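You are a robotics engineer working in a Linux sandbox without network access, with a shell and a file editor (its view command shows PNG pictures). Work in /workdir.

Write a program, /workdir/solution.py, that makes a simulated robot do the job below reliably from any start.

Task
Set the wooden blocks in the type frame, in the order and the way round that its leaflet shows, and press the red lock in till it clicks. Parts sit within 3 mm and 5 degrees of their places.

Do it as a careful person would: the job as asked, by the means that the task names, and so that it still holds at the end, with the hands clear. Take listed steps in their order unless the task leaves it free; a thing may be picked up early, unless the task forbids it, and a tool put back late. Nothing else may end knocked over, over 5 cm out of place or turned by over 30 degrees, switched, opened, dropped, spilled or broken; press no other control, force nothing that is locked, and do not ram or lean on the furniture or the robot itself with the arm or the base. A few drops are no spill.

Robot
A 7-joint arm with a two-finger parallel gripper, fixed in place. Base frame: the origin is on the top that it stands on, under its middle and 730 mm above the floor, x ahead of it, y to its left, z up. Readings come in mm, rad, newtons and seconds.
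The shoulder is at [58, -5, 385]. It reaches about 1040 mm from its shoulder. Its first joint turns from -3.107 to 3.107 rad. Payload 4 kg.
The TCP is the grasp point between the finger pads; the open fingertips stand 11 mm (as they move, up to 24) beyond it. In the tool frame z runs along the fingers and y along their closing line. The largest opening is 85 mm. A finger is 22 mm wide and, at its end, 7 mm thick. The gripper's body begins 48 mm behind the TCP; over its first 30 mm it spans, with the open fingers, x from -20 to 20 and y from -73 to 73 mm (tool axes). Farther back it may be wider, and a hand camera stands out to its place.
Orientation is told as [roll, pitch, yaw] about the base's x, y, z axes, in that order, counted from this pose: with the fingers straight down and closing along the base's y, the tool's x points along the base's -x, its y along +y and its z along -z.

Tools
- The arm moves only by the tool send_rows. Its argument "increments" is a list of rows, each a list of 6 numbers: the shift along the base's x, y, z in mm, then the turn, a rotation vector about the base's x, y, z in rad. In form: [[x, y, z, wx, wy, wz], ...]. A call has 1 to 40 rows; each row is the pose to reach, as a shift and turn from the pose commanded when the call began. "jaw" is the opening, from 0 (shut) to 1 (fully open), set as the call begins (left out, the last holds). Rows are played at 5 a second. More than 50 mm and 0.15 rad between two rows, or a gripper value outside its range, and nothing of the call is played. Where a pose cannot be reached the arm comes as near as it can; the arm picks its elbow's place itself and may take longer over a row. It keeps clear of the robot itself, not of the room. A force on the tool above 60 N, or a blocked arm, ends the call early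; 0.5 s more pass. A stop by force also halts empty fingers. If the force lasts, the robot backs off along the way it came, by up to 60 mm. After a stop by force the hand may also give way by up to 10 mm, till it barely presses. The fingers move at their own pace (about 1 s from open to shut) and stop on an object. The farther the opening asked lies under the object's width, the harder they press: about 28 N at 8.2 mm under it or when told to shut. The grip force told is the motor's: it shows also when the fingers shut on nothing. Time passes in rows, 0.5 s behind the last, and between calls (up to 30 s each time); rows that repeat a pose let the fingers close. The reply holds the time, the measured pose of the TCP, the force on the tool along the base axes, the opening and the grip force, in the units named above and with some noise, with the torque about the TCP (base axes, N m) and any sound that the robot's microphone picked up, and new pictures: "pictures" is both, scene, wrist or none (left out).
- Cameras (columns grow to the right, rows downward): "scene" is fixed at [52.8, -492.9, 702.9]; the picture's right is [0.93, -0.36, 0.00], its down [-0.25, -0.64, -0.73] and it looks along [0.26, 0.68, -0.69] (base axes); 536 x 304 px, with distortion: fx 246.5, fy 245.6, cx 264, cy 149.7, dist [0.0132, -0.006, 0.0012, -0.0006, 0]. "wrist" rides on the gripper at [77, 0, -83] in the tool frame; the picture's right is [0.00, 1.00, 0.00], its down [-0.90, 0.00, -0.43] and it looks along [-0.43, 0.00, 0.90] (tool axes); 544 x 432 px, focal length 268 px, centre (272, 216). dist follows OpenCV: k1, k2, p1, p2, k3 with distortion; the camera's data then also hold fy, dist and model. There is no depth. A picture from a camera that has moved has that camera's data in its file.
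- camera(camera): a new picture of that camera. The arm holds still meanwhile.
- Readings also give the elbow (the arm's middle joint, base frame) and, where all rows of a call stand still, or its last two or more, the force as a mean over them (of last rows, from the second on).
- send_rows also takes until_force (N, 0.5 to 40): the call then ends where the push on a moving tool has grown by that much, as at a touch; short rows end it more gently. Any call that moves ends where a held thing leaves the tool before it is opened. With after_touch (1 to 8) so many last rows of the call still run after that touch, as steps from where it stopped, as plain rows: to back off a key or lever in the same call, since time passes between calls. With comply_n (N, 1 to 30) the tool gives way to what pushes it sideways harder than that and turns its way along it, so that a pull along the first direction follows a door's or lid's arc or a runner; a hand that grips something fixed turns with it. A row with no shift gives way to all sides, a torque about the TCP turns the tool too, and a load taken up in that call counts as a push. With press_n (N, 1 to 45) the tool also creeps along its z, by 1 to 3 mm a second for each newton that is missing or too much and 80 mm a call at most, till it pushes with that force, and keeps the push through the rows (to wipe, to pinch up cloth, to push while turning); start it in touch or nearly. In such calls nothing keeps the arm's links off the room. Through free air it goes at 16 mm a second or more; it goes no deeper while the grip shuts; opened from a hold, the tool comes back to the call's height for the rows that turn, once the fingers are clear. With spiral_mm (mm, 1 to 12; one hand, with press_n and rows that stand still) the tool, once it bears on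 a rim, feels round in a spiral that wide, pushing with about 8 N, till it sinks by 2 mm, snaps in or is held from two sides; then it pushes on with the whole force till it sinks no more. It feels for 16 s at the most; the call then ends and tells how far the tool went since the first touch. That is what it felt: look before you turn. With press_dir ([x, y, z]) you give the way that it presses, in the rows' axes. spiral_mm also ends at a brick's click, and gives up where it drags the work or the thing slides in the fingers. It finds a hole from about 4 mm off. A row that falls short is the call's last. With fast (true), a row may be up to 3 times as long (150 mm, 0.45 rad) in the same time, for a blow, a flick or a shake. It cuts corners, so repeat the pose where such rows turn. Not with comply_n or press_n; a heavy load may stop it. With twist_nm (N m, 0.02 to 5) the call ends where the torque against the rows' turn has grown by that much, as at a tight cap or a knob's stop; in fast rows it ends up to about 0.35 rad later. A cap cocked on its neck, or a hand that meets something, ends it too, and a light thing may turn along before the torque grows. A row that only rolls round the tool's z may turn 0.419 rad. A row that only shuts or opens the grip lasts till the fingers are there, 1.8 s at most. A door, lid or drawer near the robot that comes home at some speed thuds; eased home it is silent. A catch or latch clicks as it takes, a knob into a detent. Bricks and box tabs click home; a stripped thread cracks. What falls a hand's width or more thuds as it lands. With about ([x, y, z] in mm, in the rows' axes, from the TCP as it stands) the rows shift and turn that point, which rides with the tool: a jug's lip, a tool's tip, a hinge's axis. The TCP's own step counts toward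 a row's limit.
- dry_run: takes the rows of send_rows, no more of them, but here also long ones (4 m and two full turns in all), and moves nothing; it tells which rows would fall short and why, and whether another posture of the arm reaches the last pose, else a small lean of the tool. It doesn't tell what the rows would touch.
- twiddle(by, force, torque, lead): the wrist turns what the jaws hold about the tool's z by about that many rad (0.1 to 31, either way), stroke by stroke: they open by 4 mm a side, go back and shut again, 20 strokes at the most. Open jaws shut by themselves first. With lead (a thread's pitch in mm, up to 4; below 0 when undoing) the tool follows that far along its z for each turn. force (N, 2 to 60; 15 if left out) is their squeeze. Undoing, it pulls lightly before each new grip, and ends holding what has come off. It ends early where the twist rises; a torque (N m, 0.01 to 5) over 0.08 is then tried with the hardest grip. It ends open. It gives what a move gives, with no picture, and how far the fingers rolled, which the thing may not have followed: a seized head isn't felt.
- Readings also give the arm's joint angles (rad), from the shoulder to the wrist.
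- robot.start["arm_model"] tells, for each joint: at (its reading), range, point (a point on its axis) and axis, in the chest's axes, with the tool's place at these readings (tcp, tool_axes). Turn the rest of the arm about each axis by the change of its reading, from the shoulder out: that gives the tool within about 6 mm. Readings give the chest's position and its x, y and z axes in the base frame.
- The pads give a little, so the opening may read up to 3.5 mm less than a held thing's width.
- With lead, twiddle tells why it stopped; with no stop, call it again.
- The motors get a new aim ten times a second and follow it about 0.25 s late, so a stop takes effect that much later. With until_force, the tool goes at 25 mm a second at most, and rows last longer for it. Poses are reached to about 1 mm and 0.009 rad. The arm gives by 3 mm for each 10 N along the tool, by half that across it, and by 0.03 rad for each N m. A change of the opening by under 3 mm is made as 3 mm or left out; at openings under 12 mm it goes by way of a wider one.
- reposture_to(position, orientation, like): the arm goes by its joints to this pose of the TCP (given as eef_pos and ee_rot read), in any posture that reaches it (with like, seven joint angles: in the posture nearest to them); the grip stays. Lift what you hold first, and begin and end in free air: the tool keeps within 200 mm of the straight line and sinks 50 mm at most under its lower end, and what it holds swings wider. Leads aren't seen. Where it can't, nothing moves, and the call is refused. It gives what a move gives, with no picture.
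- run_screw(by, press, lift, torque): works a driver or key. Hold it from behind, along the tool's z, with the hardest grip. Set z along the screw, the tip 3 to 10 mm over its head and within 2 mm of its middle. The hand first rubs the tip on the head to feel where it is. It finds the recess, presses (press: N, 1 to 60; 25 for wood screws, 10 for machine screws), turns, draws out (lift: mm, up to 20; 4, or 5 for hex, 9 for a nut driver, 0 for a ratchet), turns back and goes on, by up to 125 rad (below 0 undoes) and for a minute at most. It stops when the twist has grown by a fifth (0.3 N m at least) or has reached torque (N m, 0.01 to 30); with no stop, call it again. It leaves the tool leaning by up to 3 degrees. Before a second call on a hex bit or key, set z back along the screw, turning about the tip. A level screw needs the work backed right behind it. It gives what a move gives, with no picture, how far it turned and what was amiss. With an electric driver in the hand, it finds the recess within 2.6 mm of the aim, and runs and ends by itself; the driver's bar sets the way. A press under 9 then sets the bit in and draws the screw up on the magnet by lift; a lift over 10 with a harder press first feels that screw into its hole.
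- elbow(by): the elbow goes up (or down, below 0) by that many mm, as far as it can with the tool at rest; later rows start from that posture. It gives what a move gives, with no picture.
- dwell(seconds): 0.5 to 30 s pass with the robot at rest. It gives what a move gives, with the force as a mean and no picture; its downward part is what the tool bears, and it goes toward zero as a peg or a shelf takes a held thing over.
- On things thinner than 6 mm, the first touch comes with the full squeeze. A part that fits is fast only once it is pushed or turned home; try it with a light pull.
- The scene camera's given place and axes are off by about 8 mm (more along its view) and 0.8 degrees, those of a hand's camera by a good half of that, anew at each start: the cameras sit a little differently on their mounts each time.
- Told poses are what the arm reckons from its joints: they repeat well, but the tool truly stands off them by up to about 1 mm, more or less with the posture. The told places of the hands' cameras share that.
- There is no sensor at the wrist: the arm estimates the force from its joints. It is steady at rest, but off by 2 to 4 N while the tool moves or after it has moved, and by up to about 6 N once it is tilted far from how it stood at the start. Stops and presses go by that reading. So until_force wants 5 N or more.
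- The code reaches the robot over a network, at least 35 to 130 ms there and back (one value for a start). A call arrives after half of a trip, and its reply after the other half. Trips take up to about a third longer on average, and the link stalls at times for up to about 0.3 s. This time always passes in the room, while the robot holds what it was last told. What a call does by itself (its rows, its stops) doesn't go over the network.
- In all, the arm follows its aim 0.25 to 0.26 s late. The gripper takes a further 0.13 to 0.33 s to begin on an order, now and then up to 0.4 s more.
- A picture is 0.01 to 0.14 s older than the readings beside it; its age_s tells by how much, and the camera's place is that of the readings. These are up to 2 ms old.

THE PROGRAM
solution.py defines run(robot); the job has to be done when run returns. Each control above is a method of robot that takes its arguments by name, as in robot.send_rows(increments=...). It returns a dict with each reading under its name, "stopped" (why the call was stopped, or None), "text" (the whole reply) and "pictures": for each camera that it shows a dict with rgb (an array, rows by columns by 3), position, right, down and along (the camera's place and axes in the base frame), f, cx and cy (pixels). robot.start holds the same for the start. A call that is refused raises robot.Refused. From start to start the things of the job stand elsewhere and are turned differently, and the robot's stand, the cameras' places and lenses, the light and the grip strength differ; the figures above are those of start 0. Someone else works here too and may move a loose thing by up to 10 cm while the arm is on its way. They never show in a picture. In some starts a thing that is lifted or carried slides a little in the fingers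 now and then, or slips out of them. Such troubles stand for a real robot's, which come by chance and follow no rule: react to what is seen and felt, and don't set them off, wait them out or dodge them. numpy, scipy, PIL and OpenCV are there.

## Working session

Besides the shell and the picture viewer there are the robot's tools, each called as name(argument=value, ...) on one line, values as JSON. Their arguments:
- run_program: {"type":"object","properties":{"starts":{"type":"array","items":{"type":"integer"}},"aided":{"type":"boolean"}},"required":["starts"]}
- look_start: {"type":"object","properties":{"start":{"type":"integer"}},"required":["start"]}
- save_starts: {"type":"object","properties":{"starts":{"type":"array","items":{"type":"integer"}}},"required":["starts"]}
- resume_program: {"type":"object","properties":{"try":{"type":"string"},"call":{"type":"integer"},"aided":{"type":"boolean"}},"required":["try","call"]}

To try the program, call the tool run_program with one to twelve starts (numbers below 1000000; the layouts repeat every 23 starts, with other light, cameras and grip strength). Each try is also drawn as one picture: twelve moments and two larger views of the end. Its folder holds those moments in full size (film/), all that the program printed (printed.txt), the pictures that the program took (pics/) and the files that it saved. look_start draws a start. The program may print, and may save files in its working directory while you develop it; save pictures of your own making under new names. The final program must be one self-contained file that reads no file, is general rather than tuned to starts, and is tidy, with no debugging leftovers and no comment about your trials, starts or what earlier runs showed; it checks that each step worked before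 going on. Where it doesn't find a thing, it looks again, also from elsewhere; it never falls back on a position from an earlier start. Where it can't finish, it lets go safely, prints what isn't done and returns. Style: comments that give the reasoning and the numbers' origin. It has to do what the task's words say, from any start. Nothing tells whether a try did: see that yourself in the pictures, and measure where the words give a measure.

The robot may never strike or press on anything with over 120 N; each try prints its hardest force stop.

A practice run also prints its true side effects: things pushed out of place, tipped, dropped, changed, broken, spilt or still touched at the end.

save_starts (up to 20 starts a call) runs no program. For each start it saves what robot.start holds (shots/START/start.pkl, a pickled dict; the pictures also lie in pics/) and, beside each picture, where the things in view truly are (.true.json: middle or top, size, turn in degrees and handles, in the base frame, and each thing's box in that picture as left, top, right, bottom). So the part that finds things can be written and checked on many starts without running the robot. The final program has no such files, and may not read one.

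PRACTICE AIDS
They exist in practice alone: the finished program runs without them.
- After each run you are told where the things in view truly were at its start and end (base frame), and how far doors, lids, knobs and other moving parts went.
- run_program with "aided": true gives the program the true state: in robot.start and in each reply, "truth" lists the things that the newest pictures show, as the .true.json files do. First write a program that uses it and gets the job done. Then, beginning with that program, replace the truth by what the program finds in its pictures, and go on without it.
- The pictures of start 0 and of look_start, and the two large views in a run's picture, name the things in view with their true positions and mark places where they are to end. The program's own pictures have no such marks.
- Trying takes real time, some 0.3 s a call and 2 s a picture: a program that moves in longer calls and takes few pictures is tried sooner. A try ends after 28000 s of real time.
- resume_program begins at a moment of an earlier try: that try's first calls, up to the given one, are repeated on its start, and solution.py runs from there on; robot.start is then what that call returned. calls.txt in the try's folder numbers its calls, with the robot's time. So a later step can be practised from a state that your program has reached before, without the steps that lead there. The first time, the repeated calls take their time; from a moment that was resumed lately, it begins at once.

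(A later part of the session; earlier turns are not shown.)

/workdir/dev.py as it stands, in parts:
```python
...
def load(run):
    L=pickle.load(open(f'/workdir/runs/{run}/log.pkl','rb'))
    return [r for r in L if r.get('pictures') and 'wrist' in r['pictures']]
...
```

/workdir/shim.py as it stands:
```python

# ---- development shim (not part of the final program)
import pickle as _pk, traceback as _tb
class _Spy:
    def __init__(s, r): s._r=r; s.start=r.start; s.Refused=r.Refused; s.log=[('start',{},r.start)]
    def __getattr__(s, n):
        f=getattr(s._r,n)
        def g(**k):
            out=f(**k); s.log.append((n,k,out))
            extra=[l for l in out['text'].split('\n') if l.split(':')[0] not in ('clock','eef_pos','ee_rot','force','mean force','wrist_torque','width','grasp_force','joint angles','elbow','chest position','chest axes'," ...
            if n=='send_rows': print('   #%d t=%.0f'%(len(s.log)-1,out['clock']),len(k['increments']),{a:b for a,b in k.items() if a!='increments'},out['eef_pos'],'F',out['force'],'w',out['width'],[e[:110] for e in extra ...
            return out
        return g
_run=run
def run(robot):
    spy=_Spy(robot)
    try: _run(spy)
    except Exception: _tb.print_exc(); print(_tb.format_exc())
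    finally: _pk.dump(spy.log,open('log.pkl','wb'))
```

```bash
cd /workdir; ls; ls runs; wc -l src/*.py shim.py; cat src/a_model.py
```

```text
cal.py
cal2.py
cal3.py
dev.py
lib0.py
pics
runs
shim.py
shots
solution.py
src
start0
t1.py
tmp
002_start1
003_start1
004_start1
005_start1
006_start1
007_start0
007_start1
007_start10
007_start11
007_start2
007_start3
007_start4
007_start5
007_start6
007_start7
007_start8
007_start9
  235 src/a_model.py
  273 src/b_vision.py
  104 src/c_parts.py
  122 src/d_arm.py
   19 shim.py
  753 total
"""Set the wood type in its frame as the leaflet shows, and press the red lock home.

The leaflet reads "set mirror-wise, from the left": drop, T, N, I, R, P, leaf, all
upright when the frame's brass pin is on the right, and last the lock, onto the pin.

The program finds the frame, calibrates the hand camera on it, and then takes part
after part: look, grip by the two ends, measure how it sits in the fingers, lower it
into the channel by feel, slide it up to its neighbour, look again.  A part that can't
go straight in (out of the wrist's range, hemmed in, tumbled) is first set down afresh.

Lengths are mm, angles rad, forces N.  A pose is a 4 x 4 matrix in the base frame.
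"""
import itertools

import cv2
import numpy as np
from scipy.spatial.transform import Rotation

# ---------------------------------------------------------------- poses

X, Y, Z = np.eye(3)


def pose(shift=(0, 0, 0), turn=(0, 0, 0)):
    """The pose with this shift and this rotation vector."""
    T = np.eye(4)
    T[:3, :3] = cv2.Rodrigues(np.array(turn, float))[0]
    T[:3, 3] = shift
    return T


def flat(x, y, z, yaw):
    return pose((x, y, z), (0, 0, yaw))


def inverse(T):
    out = np.eye(4)
    out[:3, :3] = T[:3, :3].T
    out[:3, 3] = -T[:3, 3] @ T[:3, :3]
    return out


def apply(T, points):
    return np.asarray(points, float) @ T[:3, :3].T + T[:3, 3]


def shifted(T, by):
    out = T.copy()
    out[:3, 3] += by
    return out


def turn_of(T):
    return Rotation.from_matrix(T[:3, :3]).as_rotvec()


def yaw_of(T):
    return np.arctan2(T[1, 0], T[0, 0])


def tilt_of(T):
    return np.arccos(np.clip(T[2, 2], -1, 1))


def wrap(angle):
    return (angle + np.pi) % (2 * np.pi) - np.pi


def gap(A, B):
    """Distance and angle between two poses."""
    return np.linalg.norm(A[:3, 3] - B[:3, 3]), np.linalg.norm(turn_of(inverse(A) @ B))


def unit(v):
    return v / (np.linalg.norm(v, axis=-1, keepdims=True) + 1e-12)


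CUBE = np.array(list(itertools.product((-1, 1), repeat=3)), float)


class Box:
    """A cuboid between two corners given in the axes of a pose."""

    def __init__(self, T, low, high):
        self.pose = T @ pose(np.add(low, high) / 2)
        self.into = inverse(self.pose)
        self.half = np.subtract(high, low) / 2

    def distance(self, points):
        """Signed distance of points from the surface, below 0 inside."""
        d = np.abs(apply(self.into, points)) - self.half
        return np.linalg.norm(np.maximum(d, 0), axis=-1) + np.minimum(d.max(-1), 0)

    def hides(self, eye, points):
        """Which points lie behind the box, seen from the eye (slab test)."""
        start = apply(self.into, eye)
        way = apply(self.into, points) - start + 1e-9
        a, b = (-self.half - start) / way, (self.half - start) / way
        enter, leave = np.minimum(a, b).max(1), np.maximum(a, b).min(1)
        return (enter < leave) & (enter < 0.99) & (leave > 0)


# ---------------------------------------------------------------- the things of the job
# Sizes are those of the things themselves: outlines measured in calibrated hand-camera
# pictures, heights by touch.  A part's origin is its middle; x runs along the row
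# toward the pin, y toward the top of the letter, z out of the printing face.

LENGTH, BODY, RELIEF = 50.0, 21.0, 2.3
NEUTRAL, WOOD, RUDDY, UNKNOWN = range(4)        # colour classes; ruddy is pink or red


def arc(x, y, radius, start, end, n=7):
    a = np.radians(np.linspace(start, end, n))
    return list(zip(x + radius * np.cos(a), y + radius * np.sin(a)))


def along_outline(outline, spacing):
    """Points on a closed polygon's sides, clear of its corners, and the sides' directions."""
    points, ways = [], []
    for a, b in zip(outline, np.roll(outline, -1, axis=0)):
        n = max(1, int(np.linalg.norm(b - a) / spacing))
        points += [a + (b - a) * (i + 1) / (n + 1) for i in range(n)]
        ways += [unit(b - a)] * n
    return np.array(points), np.array(ways)


class Part:
    """A block or the lock.  The glyph is its outline (anticlockwise), then any hole (clockwise)."""

    def __init__(self, name, width, glyph=(), ink=NEUTRAL, colour=WOOD, either_way=False):
        self.name, self.width, self.ink, self.colour = name, width, ink, colour
        self.either_way = either_way            # the same after half a turn
        self.half = np.array([width, LENGTH, BODY]) / 2
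        self.corners = CUBE * self.half
        self.glyph = [np.c_[g, np.full(len(g), BODY / 2)] for g in glyph]

    def box(self, T):
        return Box(T, -self.half, self.half + (RELIEF if self.glyph else 0) * Z)

    def edges(self, eye):
        """Points and directions of the edges seen from the eye (in the part's axes)."""
        points, ways = [], []
        steps = np.linspace(-0.8, 0.8, 11)[:, None]
        for axis, s, t in itertools.product(range(3), (-1, 1), (-1, 1)):
            way, a, b = np.roll(np.eye(3), -axis, axis=0) * [[1], [s], [t]]
            middle = (a + b) * self.half
            low, high = sorted(unit(eye - middle) @ n for n in (a, b))
            # A face seen at a grazing angle has two edges too close to tell apart.
            if high > 0.15 and not 0 < low < 0.15:
                points.append(middle + steps * way * self.half)
                ways.append(np.tile(way, (len(steps), 1)))
        if unit(eye)[2] > 0.3:
            for outline in self.glyph:
                p, w = along_outline(outline, 3.0)
                # The relief's walls are inked: where they show, the ink ends at their foot.
                p[np.sum(np.cross(w, Z) * (eye - p), axis=1) < 0, 2] += RELIEF
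                points.append(p)
                ways.append(w)
        return np.vstack(points), np.vstack(ways), None


BLOCKS = [
    Part("drop", 27, [[(0, 19)] + arc(0, -8, 9.6, 159, 381, 10)], ink=RUDDY),
    Part("T", 31, [[(13, 20), (-13, 20), (-13, 12.5), (-3.75, 12.5), (-3.75, -20), (3.75, -20),
                    (3.75, 12.5), (13, 12.5)]]),
    Part("N", 40, [[(17.5, 20), (10.3, 20), (-10, -7.2), (-10, 20), (-17.5, 20), (-17.5, -20),
                    (-10.3, -20), (10, 7.2), (10, -20), (17.5, -20)]], either_way=True),
    Part("I", 19, [[(3.75, 20), (-3.75, 20), (-3.75, -20), (3.75, -20)]], either_way=True),
    Part("R", 37, [[(16, 20)] + arc(-3.5, 7.5, 12.5, 90, 264)
                   + [(-15.2, -20), (-7.2, -20), (2.8, -5), (8.5, -5), (8.5, -20), (16, -20)],
                   [(8.5, 2.5)] + arc(-3.5, 7.5, 5, 270, 90, 5) + [(8.5, 12.5)]]),
    Part("P", 34, [[(14.5, 20)] + arc(-2, 7.5, 12.5, 90, 270) + [(7, -5), (7, -20), (14.5, -20)],
                   [(7, 2.5)] + arc(-2, 7.5, 5, 270, 90, 5) + [(7, 12.5)]]),
    Part("leaf", 44, [[(-10.5, 17.6), (-12.4, 10.5), (-11.9, 4.3), (-9.3, -2), (-4.6, -7),
                       (1, -10.5), (6.3, -11.6), (10.8, -19.3), (12.8, -17.7), (8.4, -9.5),
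                       (9.4, -2.6), (8.3, 3.7), (5.4, 9.3), (0.4, 14.3), (-5.3, 17.1)]], ink=RUDDY),
]
LOCK = Part("lock", 24, colour=RUDDY, either_way=True)
PARTS = BLOCKS + [LOCK]

# The frame: origin on the bench under its middle, x toward the pin, y toward the leaflet.
FLOOR, RIM = 8.0, 18.0                          # heights of the channel's floor and of its rim
INNER, OUTER, PLATE = (129.4, 25.5), (141.4, 37.5), (163.4, 43.5)       # half sizes
PIN_X, PIN_TOP = 117.0, 21.0


class FrameShape:
    """The frame's edges, with the way the brightness steps across each."""

    @staticmethod
    def edges(eye):
        points, ways, brighter = [], [], []
        for (a, b), facing in ((INNER, -1), (OUTER, 1)):
            p, w = along_outline(np.array([(a, b, RIM), (-a, b, RIM), (-a, -b, RIM), (a, -b, RIM)]),
                                 4.0)
            normal = np.cross(w, Z) * facing
            slant = np.sum(unit(eye - p) * normal, axis=1)
            # The rim's top is darker than the plate, and its walls are darker still.  A wall
            # under 4 pixels wide (of 268 to the radian) can't be told from the top's edge.
            wide = slant * (RIM - FLOOR) / np.linalg.norm(eye - p, axis=1) > 4 / 268
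            for chosen, drop, sign in ((slant < 0, 0, 1), (wide, 0, -1), (wide, RIM - FLOOR, 1)):
                points.append(p[chosen] - drop * Z)
                ways.append(w[chosen])
                brighter.append(normal[chosen] * sign)
        return np.vstack(points), np.vstack(ways), np.vstack(brighter)

    @staticmethod
    def rims(T):
        (a, b), (c, d) = INNER, OUTER
        return [Box(T, (-c, b, 0), (c, d, RIM)), Box(T, (-c, -d, 0), (c, -b, RIM)),
                Box(T, (a, -d, 0), (c, d, RIM)), Box(T, (-c, -d, 0), (-a, d, RIM))]


# ---------------------------------------------------------------- the hand

FINGER = 11.0                                   # half a finger's width
CAMERA = np.array([77.0, 0.0, -83.0])


def tip_reach(opening):
    """How far the fingertips stand beyond the TCP: they swing on an arc (felt on the bench)."""
    return np.interp(opening, (0, 17, 34, 51, 68, 85), (24.0, 24.3, 23.1, 21.0, 17.0, 11.0))


def finger_hulls(opening):
    """Corners of the convex pieces of both fingers and the palm, in tool axes."""
    h, tip = opening / 2, tip_reach(opening)
    pieces = [[(FINGER, h, h + 7.5, tip), (FINGER, h, h + 7.5, tip - 39)],        # pad
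              [(7.5, h + 7, h + 12, tip - 6), (8, h + 7, h + 19, tip - 36)],      # its back
              [(19, h - 3, h + 22, tip - 38), (20, 5, max(h + 31, 68), -52),      # links
               (20, 0, 73, -78)]]
    return [np.array([(sx * x, side * y, z) for x, y0, y1, z in piece
                      for sx in (-1, 1) for y in (y0, y1)])
            for piece in pieces for side in (-1, 1)]
```

```bash
cd /workdir; cat src/b_vision.py
```

```text
# ---------------------------------------------------------------- pictures

def sample(image, uv, how=cv2.INTER_LINEAR, outside=0):
    """The image at pixel positions given as an array (rows, columns, 2)."""
    return cv2.remap(image, uv.astype(np.float32), None, how, borderValue=outside)


def fill(image, polygons, value):
    cv2.fillPoly(image, [np.round(p * 16).astype(np.int32) for p in polygons], value, shift=4)


def hull(uv):
    return cv2.convexHull(uv.astype(np.float32))[:, 0]


def colour_classes(rgb):
    """Sort pixels into neutral, wood and ruddy by their ratios of red to green and to blue."""
    log = np.log(cv2.GaussianBlur(rgb, (0, 0), 0.6) + 12)
    rb, rg = log[..., 0] - log[..., 2], log[..., 0] - log[..., 1]
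    # The bench is grey, so the pale pixels tell this camera's colour cast.
    pale = (np.abs(rb) < 0.35) & (np.abs(rg) < 0.2) & (log[..., 1] >= np.median(log[..., 1]))
    if pale.any():
        rb, rg = rb - np.median(rb[pale]), rg - np.median(rg[pale])
    # Log ratios (rb, rg) are about: wood (0.75, 0.22), pink (0.5, 1.0), red (1.2, 1.1).
    # The limits lie near half way from grey, where a blurred edge has its middle.
    classes = np.full(rb.shape, NEUTRAL, np.uint8)
    classes[rb > 0.33] = WOOD
    classes[(rg > 0.25) & (rg > 0.2 + 0.4 * rb)] = RUDDY
    return classes


class View:
    """A picture and where it was taken from."""

    def __init__(self, picture, mount=np.eye(4), tool=None, opening=None):
        axes = np.array([picture[k] for k in ("right", "down", "along")], float).T
        self.told = pose(picture["position"], Rotation.from_matrix(axes).as_rotvec())
        self.pose = self.told @ mount
        self.focal = np.array([picture["f"], picture.get("fy", picture["f"])])
        self.centre = np.array([picture["cx"], picture["cy"]]) - 0.5    # to pixel middles
        self.k1 = picture["dist"][0] if "dist" in picture else 0.0      # the other terms are tiny
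        self.rgb = np.asarray(picture["rgb"], np.float32)
        self.grey = np.log(self.rgb.mean(axis=2) + 12)
        self.open = np.zeros(self.grey.shape, np.uint8)                 # 1 where the room shows
        self.open[3:-3, 3:-3] = 1
        if tool is not None:
            for corners in finger_hulls(opening):
                fill(self.open, [hull(self.project(apply(tool, corners)))], 0)
            self.open = cv2.erode(self.open, np.ones((5, 5), np.uint8))
        self.classes = np.where(self.open, colour_classes(self.rgb), UNKNOWN).astype(np.uint8)

    @property
    def eye(self):
        return self.pose[:3, 3]

    def project(self, points, camera=None):
        """Pixels of points; those behind the camera fall far outside the picture."""
        camera = self.pose if camera is None else camera
        p = (points - camera[:3, 3]) @ camera[:3, :3]
        xy = np.clip(p[..., :2] / np.maximum(p[..., 2:], 1.0), -4, 4)
        xy = np.where(p[..., 2:] > 1.0, xy, 4.0)
        if self.k1:
            xy = xy * (1 + self.k1 * np.sum(xy ** 2, axis=-1, keepdims=True))
        return xy * self.focal + self.centre

    def on_level(self, uv, z):
        """Where a pixel's ray meets the level z (hand camera, which has no distortion)."""
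        ray = self.pose[:3, :3] @ np.append((uv - self.centre) / self.focal, 1)
        return self.eye + ray * (z - self.eye[2]) / min(ray[2], -1e-3)

    def shows(self, points):
        return sample(self.open, self.project(points)[None], cv2.INTER_NEAREST)[0] > 0

    def from_above(self, T, xs, ys):
        """Log brightness and visibility on a grid in the plane z = 0 of a pose."""
        grid = np.stack(np.broadcast_arrays(xs[None, :], ys[:, None], 0.0), axis=-1)
        uv = self.project(apply(T, grid))
        return sample(self.grey, uv), sample(self.open, uv, cv2.INTER_NEAREST)


# ---------------------------------------------------------------- fitting a shape to its edges

def find_edges(view, shape, T, reach, blockers=()):
    """Seek a shape's edges within reach pixels of where the pose T puts them.

    Gives the points found (in the shape's axes), their pixels, the edges' normals in the
    picture, and how many points should have been visible.
    """
    points, ways, brighter = shape.edges(apply(inverse(T), view.eye))
    world = apply(T, points)
    seen = view.shows(world)
    for box in blockers:
        seen &= ~box.hides(view.eye, world)
    if not seen.any():
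        return np.zeros((0, 3)), np.zeros((0, 2)), np.zeros((0, 2)), 0
    points = points[seen]
    uv = view.project(world[seen])
    way = unit(view.project(apply(T, points + ways[seen])) - uv)
    normal = way[:, ::-1] * (-1, 1)
    steps = np.arange(-reach - 1, reach + 1.01, 0.5)
    line = uv[:, None] + steps[None, :, None] * normal[:, None]
    profile = sum(sample(view.rgb, line + side * way[:, None], cv2.INTER_CUBIC)
                  for side in (-1.2, 0, 1.2)) / 3
    slope = profile[:, 2:] - profile[:, :-2]
    if brighter is None:
        slope = np.linalg.norm(slope, axis=2)
    else:
        toward = view.project(apply(T, points + brighter[seen])) - uv
        slope = slope.sum(axis=2) * np.sign(np.sum(toward * normal, axis=1))[:, None] / np.sqrt(3)
    before, here, after, steps = slope[:, :-2], slope[:, 1:-1], slope[:, 2:], steps[2:-2]
    # Peaks of 6 grey levels a pixel stand out from the grain; of those, near ones are preferred.
    merit = np.where((here >= before) & (here >= after) & (here > 6),
                     here * np.exp(-(steps / reach) ** 2), 0)
    at = np.arange(len(uv)), merit.argmax(axis=1)
    offset = steps[at[1]] + 0.25 * (before[at] - after[at]) / np.minimum(
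        before[at] - 2 * here[at] + after[at], -1e-6)
    found = merit[at] > 0
    return points[found], (uv + offset[:, None] * normal)[found], normal[found], len(uv)


def solve(misfit, x, spread, scale):
    """One robust Gauss-Newton round for the pixel misfits; x is expected within +-spread of 0."""
    r = misfit(x)
    J = np.array([(misfit(x + 1e-5 * e) - r) / 1e-5 for e in np.eye(len(x))]).T
    prior, step = np.diag(1 / np.square(spread)), np.zeros(len(x))
    weight = np.ones(len(r))
    for _ in range(8):
        step = -np.linalg.solve(J.T @ (J * weight[:, None]) + prior, J.T @ (weight * r) + prior @ x)
        weight = 1 / (1 + ((r + J @ step) / scale) ** 2)
    return x + step, r + J @ step


def fit_pose(views, shape, T, spread, blockers=(), reaches=(4, 3, 2, 1.5)):
    """Fit a pose to edges.  spread: how far it may shift along and turn about its own axes.

    Gives the pose and the share of the visible edge points that lie within a pixel of it.
    """
    x, support = np.zeros(6), 0.0
    for reach in reaches:
        found = [find_edges(v, shape, T @ pose(x[:3], x[3:]), reach, blockers) for v in views]
        if sum(len(f[0]) for f in found) < 15:
            return T, 0.0

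        def misfit(x):
            moved = T @ pose(x[:3], x[3:])
            return np.concatenate([np.sum((v.project(apply(moved, p)) - uv) * n, axis=1)
                                   for v, (p, uv, n, _) in zip(views, found)])

        x, rest = solve(misfit, x, spread, reach / 4)
        support = np.sum(np.abs(rest) < 1) / sum(f[3] for f in found)
    return T @ pose(x[:3], x[3:]), support


def on_bench(shift, turn):
    """The spread of a thing that lies level at a known height."""
    return np.array([shift, shift, 0.01, 1e-4, 1e-4, turn])


# ---------------------------------------------------------------- finding the frame

def spot_frame(view):
    """The likeliest place of the frame in one picture, and a score up to 1.

    Seen from above, the rim is a closed dark line with brighter ground on both sides.
    """
    pitch = 2.5
    axis = np.arange(-800, 801, pitch)
    grey, visible = view.from_above(pose((0, 0, RIM)), axis, axis)
    grey = np.where(visible, cv2.GaussianBlur(grey, (0, 0), 0.7), np.nan).astype(np.float32)
    # The frame has to lie where the arm can work in it.
    radius = np.hypot(axis[None, :], axis[:, None])
    long, short = (int(round((i + o) / 2 / pitch)) for i, o in zip(INNER, OUTER))
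    middle = (len(axis) - 1) / 2
    best = (-1.0, None)
    for degrees in np.arange(0, 180, 2.5):
        spin = cv2.getRotationMatrix2D((middle, middle), degrees, 1)
        image = cv2.warpAffine(grey, spin, grey.shape, borderValue=np.nan)
        sides = []
        for across, apart, size in ((0, short, (2 * long, 1)), (1, long, (1, 2 * short))):
            flank = np.minimum(np.roll(image, 6, across), np.roll(image, -6, across))
            # Capped, so that a long faint line counts for more than a short black one.
            line = cv2.blur(np.nan_to_num(np.clip((flank - image) / 0.2, -1, 1)), size)
            sides.append([np.roll(line, s * apart, across) for s in (-1, 1)])
        score = 0.7 * np.minimum(*sides[0]) + 0.15 * (sides[1][0] + sides[1][1])
        score[(radius < 200) | (radius > 650)] = -1
        row, column = np.unravel_index(score.argmax(), score.shape)
        if score[row, column] > best[0]:
            T = pose(turn=np.radians(degrees) * Z) @ pose((axis[column], axis[row], 0))
            best = (score[row, column], T)
    return best


def snap_frame(view, T, reach=12):
    """Slide the frame's outline over one picture to where its edges agree best."""
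    points, ways, brighter = FrameShape.edges(apply(inverse(T), view.eye))
    seen = view.shows(apply(T, points))
    if seen.sum() < 30:
        return T
    points, brighter = points[seen], brighter[seen]
    across = unit(view.project(apply(T, points + brighter)) - view.project(apply(T, points)))
    grey = cv2.GaussianBlur(view.grey, (0, 0), 1.0)
    steps = np.arange(-reach, reach + 0.1)
    shifts = np.array([(x, y, 0) for x in steps for y in steps])
    best = (-np.inf, T)
    for yaw in np.arange(-0.04, 0.041, 0.01):
        turned = apply(pose(turn=yaw * Z), points)
        uv = view.project(apply(T, turned[None] + shifts[:, None]))
        score = np.clip(sample(grey, uv + across) - sample(grey, uv - across), -0.2, 0.2).sum(axis=1)
        if score.max() > best[0]:
            best = (score.max(), T @ pose(shifts[score.argmax()], yaw * Z))
    return best[1]


def calibrate(views, frame):
    """Fit the camera's true seat on the hand, and the frame's pose, to views from several sides.

    Gives the correction to the told camera pose, the frame and the share of edges that fit.
    """
    x = np.zeros(9)
    # The seat is told to be off by about 5 mm and 0.5 degrees.
    spread = np.array([5, 5, 5, 0.01, 0.01, 0.01, 20, 20, 0.1])

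    def unpack(x):
        return pose(x[:3], x[3:6]), frame @ flat(x[6], x[7], 0, x[8])

    for lap, reach in enumerate((3, 3, 3, 2, 2, 1.5, 1.5)):
        T = unpack(x)[1]
        # At first the views disagree by more than a rim's width, so each is matched alone.
        found = [find_edges(v, FrameShape, snap_frame(v, T) if lap < 2 else T, reach) for v in views]

        def misfit(x):
            mount, T = unpack(x)
            return np.concatenate([np.sum((v.project(apply(T, p), v.told @ mount) - uv) * n, axis=1)
                                   for v, (p, uv, n, _) in zip(views, found)])

        x, rest = solve(misfit, x, spread, reach / 4)
        for v in views:
            v.pose = v.told @ unpack(x)[0]
    return *unpack(x), np.sum(np.abs(rest) < 1) / max(1, sum(f[3] for f in found))


def brass_at(views, point):
    """How much of a 4 mm patch round a point is yellow, as the mean over the views that show it."""
    patch = point + np.array([(x, y, 0) for x in (-2, 0, 2) for y in (-2, 0, 2)])
    shares = [np.mean(sample(v.classes, v.project(patch)[None], cv2.INTER_NEAREST) == WOOD)
              for v in views if v.shows(patch).all()]
    return np.mean(shares) if shares else 0.0


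def find_leaflet(views, frame):
    """The middle of the leaflet's foot (x along it, y toward the wall), or None.

    It is a straight step from the grey bench up to white paper, 420 long, behind the frame.
    """
    pitch = 2.0
    xs, ys = np.arange(-500, 501, pitch), np.arange(90, 341, pitch)
    best = (0.0, None)
    for yaw in np.radians(np.arange(-24, 25, 1.5)):
        T = frame @ pose(turn=yaw * Z)
        total, count = 0, 0
        for view in views:
            grey, visible = view.from_above(T, xs, ys)
            seen = visible[4:] & visible[:-4]
            total = total + np.clip((grey[4:] - grey[:-4]) / 0.25, -1, 1) * seen
            count = count + seen
        score = cv2.blur((total / np.maximum(count, 1)).astype(np.float32), (int(420 / pitch), 1),
                         borderType=cv2.BORDER_CONSTANT)
        row, column = np.unravel_index(score.argmax(), score.shape)
        if score[row, column] > best[0]:
            best = (score[row, column], T @ pose((xs[column], ys[row + 2], 0)))
    return best
```

```bash
cd /workdir; cat src/c_parts.py src/d_arm.py shim.py; tail -60 solution.py | head -5
```

```text
# ---------------------------------------------------------------- finding the parts

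class Patch:
    """A square of a view's colour classes round a point, against which parts are matched."""

    PITCH = 1.2     # mm to a patch pixel: a letter's 7.5 mm stroke is six pixels wide
    BORDER = 3      # pixels of bare ground expected round a part

    def __init__(self, view, classes, point, radius):
        self.view = view
        depth = max(40.0, (point - view.eye) @ view.pose[:3, 2])
        self.zoom = depth / view.focal[0] / self.PITCH
        n = int(radius / self.PITCH)
        self.corner = view.project(point) - n / self.zoom
        grid = np.dstack(np.meshgrid(np.arange(2 * n), np.arange(2 * n))) / self.zoom + self.corner
        self.planes = sample(self.split(classes), grid)

    @staticmethod
    def split(classes):
        return np.eye(4, 3, dtype=np.float32)[classes]

    def match(self, part, T, slide, hidden_below=0.0):
        """Slide the part's likeness by up to that many mm; gives the best agreement and its pose."""
        def pixels(points):
            return (self.view.project(points) - self.corner) * self.zoom

        corners = apply(T, part.corners)
        outline = hull(pixels(corners))
        low = np.floor(outline.min(axis=0)).astype(int) - self.BORDER
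        size = np.ceil(outline.max(axis=0)).astype(int) + self.BORDER + 1 - low
        n = int(slide / self.PITCH)
        first = np.maximum(low - n, 0)
        window = self.planes[first[1]:max(0, low[1] + size[1] + n),
                             first[0]:max(0, low[0] + size[0] + n)]
        if window.shape[0] < size[1] or window.shape[1] < size[0]:
            return 0.0, T
        drawn = np.full(size[::-1], UNKNOWN, np.uint8)
        cv2.polylines(drawn, [np.round((outline - low) * 16).astype(np.int32)], True, NEUTRAL,
                      2 * self.BORDER - 1, shift=4)
        fill(drawn, [outline - low], UNKNOWN)
        corners[:, 2] = np.maximum(corners[:, 2], hidden_below)
        fill(drawn, [hull(pixels(corners)) - low], part.colour)
        if part.glyph and apply(inverse(T), self.view.eye)[2] > BODY / 2:
            for height in (0, RELIEF):
                fill(drawn, [pixels(apply(T, g + height * Z)) - low for g in part.glyph], part.ink)
        expected = (drawn != UNKNOWN).astype(np.float32)
        agree = cv2.matchTemplate(window, self.split(drawn), cv2.TM_CCORR)
        seen = cv2.matchTemplate(window.sum(axis=2), expected, cv2.TM_CCORR)
        # A part may be hidden by a third at no loss.
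        score = agree / np.maximum(seen, 0.67 * expected.sum())
        row, column = np.unravel_index(score.argmax(), score.shape)
        by = (first + (column, row) - low) / self.zoom
        middle = self.view.on_level(self.view.project(T[:3, 3]) + by, T[2, 3])
        return float(score[row, column]), shifted(T, middle - T[:3, 3])

    def climb(self, part, T, free, hidden_below=0.0):
        """Improve a match by turning the part about the vertical; if free, by tilt and height too."""
        best = self.match(part, T, 8, hidden_below)
        for size in (1.0, 0.5, 0.25):
            for _ in range(6):
                start = best
                for sign, change in itertools.product((size, -size), range(4 if free else 1)):
                    T = best[1].copy()
                    if change < 3:
                        T[:3, :3] = pose(turn=0.2 * sign * (Z, X, Y)[change])[:3, :3] @ T[:3, :3]
                    else:
                        T[:3, 3] += 10 * sign * unit(self.view.eye - T[:3, 3])
                    tried = self.match(part, T, 5, hidden_below)
                    if tried[0] > best[0] + 0.001:
                        best = tried
                if best is start:
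                    break
        return best


def without(view, known):
    """The view's classes, with the parts at these poses blanked out."""
    classes = view.classes.copy()
    for part, T in known.items():
        fill(classes, [hull(view.project(apply(T, CUBE * (part.half + (0.7, 0.7, 1.5)))))], UNKNOWN)
    return classes


def blobs(view, classes):
    """Coloured patches no smaller than half the smallest block, as (outline from above, ruddy share)."""
    coloured = ((classes == WOOD) | (classes == RUDDY)).astype(np.uint8)
    joined = cv2.morphologyEx(coloured, cv2.MORPH_CLOSE, np.ones((3, 3), np.uint8))
    count, labels = cv2.connectedComponents(cv2.morphologyEx(joined, cv2.MORPH_OPEN, np.ones((2, 2))))
    for label in range(1, count):
        rows, columns = np.nonzero(labels == label)
        if len(rows) < 40:
            continue
        outline = np.array([view.on_level(uv, BODY / 2) for uv in hull(np.c_[columns, rows])])
        if cv2.contourArea(outline[:, :2].astype(np.float32)) > 450:
            yield outline, np.mean(classes[rows, columns] == RUDDY)


def could_be(part, ruddy):
    """Whether a blob with this share of pink or red can hold the part."""
    if part is LOCK:
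        return ruddy > 0.25
    return ruddy < 0.8 and (part.ink != RUDDY or ruddy > 0.02)


# ---------------------------------------------------------------- the arm

DOWN = np.diag([1.0, -1.0, -1.0, 1.0])          # fingers down, camera toward +x
TOLD_ZERO = np.diag([-1.0, 1.0, -1.0])          # the tool's axes at roll, pitch and yaw 0


def hand_pose(point, heading, lean=0.0):
    """The tool at a point, its camera toward heading, its wrist leaning toward the camera."""
    return flat(*point, heading) @ pose(turn=lean * Y) @ DOWN


class Arm:
    """Moves the tool and keeps the readings."""

    def __init__(self, robot):
        self.robot = robot
        self.read(robot.start)
        self.aim = self.tool.copy()             # the commanded pose, from which rows count
        self.mount = np.eye(4)
        # The camera's told place and the tool's differ by a steady shift of a millimetre or so.
        self.offset = robot.start["pictures"]["wrist"]["position"] - apply(self.tool, CAMERA)
        model = robot.start["arm_model"]
        joints = np.array(model["point"]) + robot.start["chest position"]
        self.shoulder = np.append(joints[0, :2], joints[1, 2])
        self.upper, self.fore = np.linalg.norm(np.diff(joints[[1, 3, 5]], axis=0), axis=1)
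        self.hand = np.linalg.norm(np.subtract(model["tcp"], model["point"][5]))
        self.bend_limit, self.wrist_limit = model["range"][3][1], model["range"][5][1]

    def read(self, reply):
        self.reply = reply
        self.tool = pose(reply["eef_pos"])
        self.tool[:3, :3] = Rotation.from_euler("xyz", reply["ee_rot"]).as_matrix() @ TOLD_ZERO
        self.opening = reply["width"]

    def look(self):
        """A new picture of the hand camera."""
        picture = dict(self.robot.camera(camera="wrist")["pictures"]["wrist"])
        picture["position"] = picture["position"] - self.offset
        return View(picture, self.mount, self.tool, self.opening)

    def follow(self, poses, **options):
        """Play the poses as rows.  True if the last was reached with nothing in the way."""
        for first in range(0, len(poses), 40):
            part = poses[first:first + 40]
            rows = [[*(T[:3, 3] - self.aim[:3, 3]), *turn_of(T @ inverse(self.aim))] for T in part]
            self.read(self.robot.send_rows(increments=np.array(rows).tolist(), **options))
            if self.reply["stopped"] or "out of reach" in self.reply["text"]:
                self.aim = self.tool.copy()
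                return False
            # Readings scatter by half a millimetre round the commanded pose; leaning a
            # little toward them removes what a stop has left wrong in the belief.
            self.aim = blend(part[-1], self.tool, 0.25)
        return True

    def straight(self, goal, step=30.0, **options):
        """Go there along a line, by step mm a row (five rows a second)."""
        distance, angle = gap(self.aim, goal)
        n = int(max(distance / step, angle / 0.1)) + 1
        return self.follow([blend(self.aim, goal, (i + 1) / n) for i in range(n)], **options)

    def grip(self, opening):
        """Open or shut the fingers; the single row lasts till they are there."""
        self.follow([self.aim], jaw=float(np.clip(opening / 85, 0, 1)))

    def polar(self, T):
        """A tool pose as bearing, radius and height about the first joint, roll and tilt.

        The roll is the camera's heading counted from outward, close to the last joint's angle.
        """
        x, y = T[:2, 3] - self.shoulder[:2]
        upright = T @ DOWN
        tilt = unit(np.cross(Z, upright[:3, 2])) * tilt_of(upright)
        heading = yaw_of(pose(turn=-tilt) @ upright)
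        bearing = np.arctan2(y, x)
        return np.array([bearing, np.hypot(x, y), T[2, 3], wrap(heading - bearing),
                         *apply(pose(turn=-heading * Z), tilt)[:2]])

    def from_polar(self, p):
        point = self.shoulder[:2] + p[1] * np.array([np.cos(p[0]), np.sin(p[0])])
        return flat(*point, p[2], p[0] + p[3]) @ pose(turn=(p[4], p[5], 0)) @ DOWN

    def here(self):
        """The polar form of the present pose, with the roll on the side where the wrist is."""
        p = self.polar(self.aim)
        if abs(p[3]) > 2.6 and p[3] * self.reply["joint angles"][6] < 0:
            p[3] -= np.sign(p[3]) * 2 * np.pi
        return p

    def sweep(self, stations, step):
        """Rows through polar stations: they go round the base and never across the wrist's stop."""
        poses = []
        for a, b in zip(stations, stations[1:]):
            d = b - a
            length = np.linalg.norm((d[0] * max(a[1], b[1]), d[1], d[2]))
            n = int(max(length / step, np.linalg.norm((d[0] + d[3], d[4], d[5])) / 0.13)) + 1
            poses += [self.from_polar(a + d * (i + 1) / n) for i in range(n)]
        return poses

    def slack(self, T):
        """How far the elbow and the wrist's bend stay from their stops at this tool pose."""
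        way = T[:3, 3] - self.hand * T[:3, 2] - self.shoulder
        d = np.linalg.norm(way)
        bend = np.arccos(np.clip((d * d - self.upper ** 2 - self.fore ** 2)
                                 / (2 * self.upper * self.fore), -1, 1))
        sag = np.arctan2(self.upper * np.sin(bend), self.fore + self.upper * np.cos(bend))
        forearm = apply(pose(turn=sag * unit(np.cross(Z, way))), unit(way))
        wrist = np.arccos(np.clip(forearm @ T[:3, 2], -1, 1))
        # Near full stretch (a bend under 0.3) the arm has little say over its tool.
        return min(self.bend_limit - bend, bend - 0.3, self.wrist_limit - wrist)

    def reaches(self, T):
        # Beyond a roll of 2.5 the arm swings its elbow far out to spare the last joint.
        return self.slack(T) > 0.03 and abs(self.polar(T)[3]) < 2.5


def blend(A, B, share):
    """The pose that share of the way from A to B."""
    T = pose(turn=share * turn_of(B @ inverse(A))) @ A
    T[:3, 3] = A[:3, 3] + share * (B[:3, 3] - A[:3, 3])
    return T


# ---- development shim (not part of the final program)
import pickle as _pk, traceback as _tb
class _Spy:
    def __init__(s, r): s._r=r; s.start=r.start; s.Refused=r.Refused; s.log=[('start',{},r.start)]
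    def __getattr__(s, n):
        f=getattr(s._r,n)
        def g(**k):
            out=f(**k); s.log.append((n,k,out))
            extra=[l for l in out['text'].split('\n') if l.split(':')[0] not in ('clock','eef_pos','ee_rot','force','mean force','wrist_torque','width','grasp_force','joint angles','elbow','chest position','chest axes',"joints allow a turn about the tool's z of")]
            if n=='send_rows': print('   #%d t=%.0f'%(len(s.log)-1,out['clock']),len(k['increments']),{a:b for a,b in k.items() if a!='increments'},out['eef_pos'],'F',out['force'],'w',out['width'],[e[:110] for e in extra])
            return out
        return g
_run=run
def run(robot):
    spy=_Spy(robot)
    try: _run(spy)
    except Exception: _tb.print_exc(); print(_tb.format_exc())
    finally: _pk.dump(spy.log,open('log.pkl','wb'))
        for a, b in zip(stations, stations[1:]):
            d = b - a
            length = np.linalg.norm((d[0] * max(a[1], b[1]), d[1], d[2]))
            n = int(max(length / step, np.linalg.norm((d[0] + d[3], d[4], d[5])) / 0.13)) + 1
            poses += [self.from_polar(a + d * (i + 1) / n) for i in range(n)]
```

```bash
cd /workdir; tail -50 solution.py | head -32; cat runs/007_start3/printed.txt | head -40; ls runs/007_start3 runs/007_start3/film; cat runs/007_start3/calls.txt; cat dev.py
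```

```text
        d = np.linalg.norm(way)
        bend = np.arccos(np.clip((d * d - self.upper ** 2 - self.fore ** 2)
                                 / (2 * self.upper * self.fore), -1, 1))
        sag = np.arctan2(self.upper * np.sin(bend), self.fore + self.upper * np.cos(bend))
        forearm = apply(pose(turn=sag * unit(np.cross(Z, way))), unit(way))
        wrist = np.arccos(np.clip(forearm @ T[:3, 2], -1, 1))
        # Near full stretch (a bend under 0.3) the arm has little say over its tool.
        return min(self.bend_limit - bend, bend - 0.3, self.wrist_limit - wrist)

    def reaches(self, T):
        # Beyond a roll of 2.5 the arm swings its elbow far out to spare the last joint.
        return self.slack(T) > 0.03 and abs(self.polar(T)[3]) < 2.5


def blend(A, B, share):
    """The pose that share of the way from A to B."""
    T = pose(turn=share * turn_of(B @ inverse(A))) @ A
    T[:3, 3] = A[:3, 3] + share * (B[:3, 3] - A[:3, 3])
    return T

def run(robot):
    arm=Arm(robot)
    st=robot.start
    sc,T=max([spot_frame(View(st['pictures']['scene'])),spot_frame(View(st['pictures']['wrist'],tool=arm.tool,opening=arm.opening))],key=lambda s:s[0])
    p=arm.polar(hand_pose(T[:3,3],0)); a=arm.here(); up=a.copy(); up[2]=max(a[2],370)
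    over=up.copy(); over[0]=p[0]; over[1]=max(p[1],330)
    def st(z,roll,lean=0): return np.array([over[0],over[1],z,roll,0,lean])
    s=np.sign(a[3])
    arm.follow(arm.sweep([a,up,over,st(370,1.8*s,-0.15)],45)); arm.look()
    for q in (st(370,0,-0.15),st(370,-1.8*s,-0.15),st(170,-1.8*s),st(170,0),st(170,1.8*s)):
        arm.follow(arm.sweep([arm.here(),q],45)); arm.look()

   #1 t=3 12 {} [54.0, 456.9, 328.9] F [0.6, -0.3, -0.9] w 85.1 ['stops so far: 1', "stopped in row 1: the arm was blocked (arm near the robot's body); the commanded pose is now the measured one"]
   #3 t=7 18 {} [320.0, 312.2, 370.1] F [-0.6, 1.9, -0.5] w 85.1 ['stops so far: 1']
   #5 t=10 14 {} [320.2, 312.7, 370.0] F [0.2, 0.6, 1.5] w 85.1 ['the forearm leant on something, up to 9 N', 'stops so far: 2', "stopped in row 12: the arm was blocked (arm near the robot's body); the commanded pose is now the measured one"]
   #7 t=12 5 {} [320.3, 311.8, 170.0] F [0.6, 0.2, 1.0] w 85.1 ['stops so far: 2']
   #9 t=15 14 {} [319.8, 312.2, 169.9] F [-0.5, 0.5, 0.7] w 85.1 ['stops so far: 2']
   #11 t=19 14 {} [319.7, 312.7, 170.6] F [-1.1, 1.3, 1.7] w 85.1 ['stops so far: 2']
runs/007_start3:
calls.txt
film
film.png
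log.pkl
pics
printed.txt
solution.py

runs/007_start3/film:
00_0s.png
01_0s.png
02_7s.png
03_7s.png
04_7s.png
05_7s.png
06_15s.png
07_15s.png
08_15s.png
09_15s.png
10_19s.png
11_19s.png
1 2.7 s send_rows
2 2.8 s camera
3 7.0 s send_rows
4 7.1 s camera
5 10.0 s send_rows
6 10.1 s camera
7 11.8 s send_rows
8 11.8 s camera
9 15.3 s send_rows
10 15.4 s camera
11 18.8 s send_rows
12 18.9 s camera
import pickle,cv2,numpy as np
exec(open('/workdir/lib0.py').read())
def load(run):
    L=pickle.load(open(f'/workdir/runs/{run}/log.pkl','rb'))
    return [r for r in L if r.get('pictures') and 'wrist' in r['pictures']]
def proj(p,X):
    X=np.asarray(X,float)-p['position']; z=X@p['along']
    return np.stack([p['cx']+p['f']*(X@p['right'])/z,p['cy']+p['f']*(X@p['down'])/z],-1)
def rectify(p,c,th,z,half,res):
    u=np.array([np.cos(th),np.sin(th),0]); v=np.array([-u[1],u[0],0])
    a=np.arange(-half[0],half[0]+1e-6,res); b=np.arange(half[1],-half[1]-1e-6,-res)
    X=np.array([c[0],c[1],z])+a[None,:,None]*u+b[:,None,None]*v
    uv=(proj(p,X)-0.5).astype(np.float32)
    return cv2.remap(p['rgb'],uv[...,0],uv[...,1],cv2.INTER_CUBIC)[:,:,::-1].copy()
def grid(im,half,res,step=10):
    for k in range(-int(half[0]//step),int(half[0]//step)+1):
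        x=int(round((k*step+half[0])/res)); cv2.line(im,(x,0),(x,10 if k%5 else 20),(0,0,255),1)
        if k%5==0: cv2.putText(im,str(k*step),(x,32),0,0.4,(0,0,255))
    for k in range(-int(half[1]//step),int(half[1]//step)+1):
        y=int(round((half[1]-k*step)/res)); cv2.line(im,(0,y),(10 if k%5 else 20,y),(0,0,255),1)
        if k%5==0: cv2.putText(im,str(k*step),(22,y),0,0.4,(0,0,255))
    return im
```

```bash
cd /workdir; python3 -c "
import pickle,numpy as np
np.set_printoptions(precision=2,suppress=True,linewidth=200)
for s in range(12):
    L=pickle.load(open(f'runs/007_start{s}/log.pkl','rb'))
    print('start',s)
    for n,k,r in L:
        if n!='camera' and (s==3 or n=='start'): print('  ',n,np.array(r['eef_pos']),np.array(r['joint angles']),np.array(r['elbow']))
"
```

```text
start 0
   start [ 380.8 -222.   298.8] [-0.32  0.32  0.37  1.86 -0.14  0.99 -2.39] [186.  -48.  782.9]
start 1
   start [485.2 308.4 326.5] [ 0.54  0.58 -0.15  1.32  0.09  1.24  2.45] [261.2 113.  737.1]
start 2
   start [ 157.  -477.8  278.6] [-1.26  0.54  0.18  1.56 -0.1   1.05 -1.68] [ 121.1 -208.1  745. ]
start 3
   start [ 54.  456.9 328.7] [ 1.52  0.42 -0.09  1.58  0.04  1.14  1.52] [ 74.1 170.9 769.1]
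   send_rows [ 54.  456.9 328.9] [ 1.52  0.42 -0.09  1.58  0.04  1.14  1.52] [ 74.1 170.9 769.1]
   send_rows [320.  312.2 370.1] [ 1.24  0.17  0.43  1.81 -0.1   1.02  0.11] [ 89.9  69.1 799. ]
   send_rows [320.2 312.7 370. ] [ 1.49  0.27  0.65  1.72 -0.02  1.15 -1.25] [ 76. 115. 789.]
   send_rows [320.3 311.8 170. ] [ 1.21  0.61  0.48  1.98 -0.45  0.66 -1.37] [151.1 224.  729. ]
   send_rows [319.8 312.2 169.9] [ 0.86  0.57 -0.01  1.97  0.01  0.6  -0.  ] [212.1 170.1 737.9]
   send_rows [319.7 312.7 170.6] [ 0.51  0.64 -0.52  1.95  0.5   0.68  1.33] [281.  117.  723.1]
start 4
   start [495.5 222.8 349.1] [ 0.11  0.55 -0.59  1.41  0.31  1.28  2.42] [274.2  18.1 746.9]
start 5
   start [282.  336.6 278.4] [ 0.87  0.38 -0.15  1.84  0.07  0.93  2.09] [164.1 114.1 776. ]
start 6
   start [339.8 409.1 288. ] [ 0.87  0.55 -0.15  1.51  0.09  1.09  2.1 ] [206.  165.1 743.9]
start 7
   start [ 481.3 -265.1  351.2] [-0.33  0.5   0.38  1.4  -0.18  1.28 -2.42] [251.  -72.1 752.9]
start 8
   start [474.2 235.9 273.1] [ 0.23  0.57 -0.45  1.6   0.27  1.04  2.39] [280.1  44.9 741. ]
start 9
   start [351.2 414.3 308. ] [ 0.84  0.56 -0.18  1.43  0.11  1.16  2.1 ] [211.9 162.  742. ]
start 10
   start [239.9 362.3 313.6] [ 1.03  0.33 -0.1   1.78  0.04  1.03  2.  ] [134.1 112.9 783. ]
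start 11
   start [543.1 -16.9 306.1] [ 0.69  0.89  1.46  1.56 -0.88  1.49 -2.35] [320.  202.9 646. ]
```

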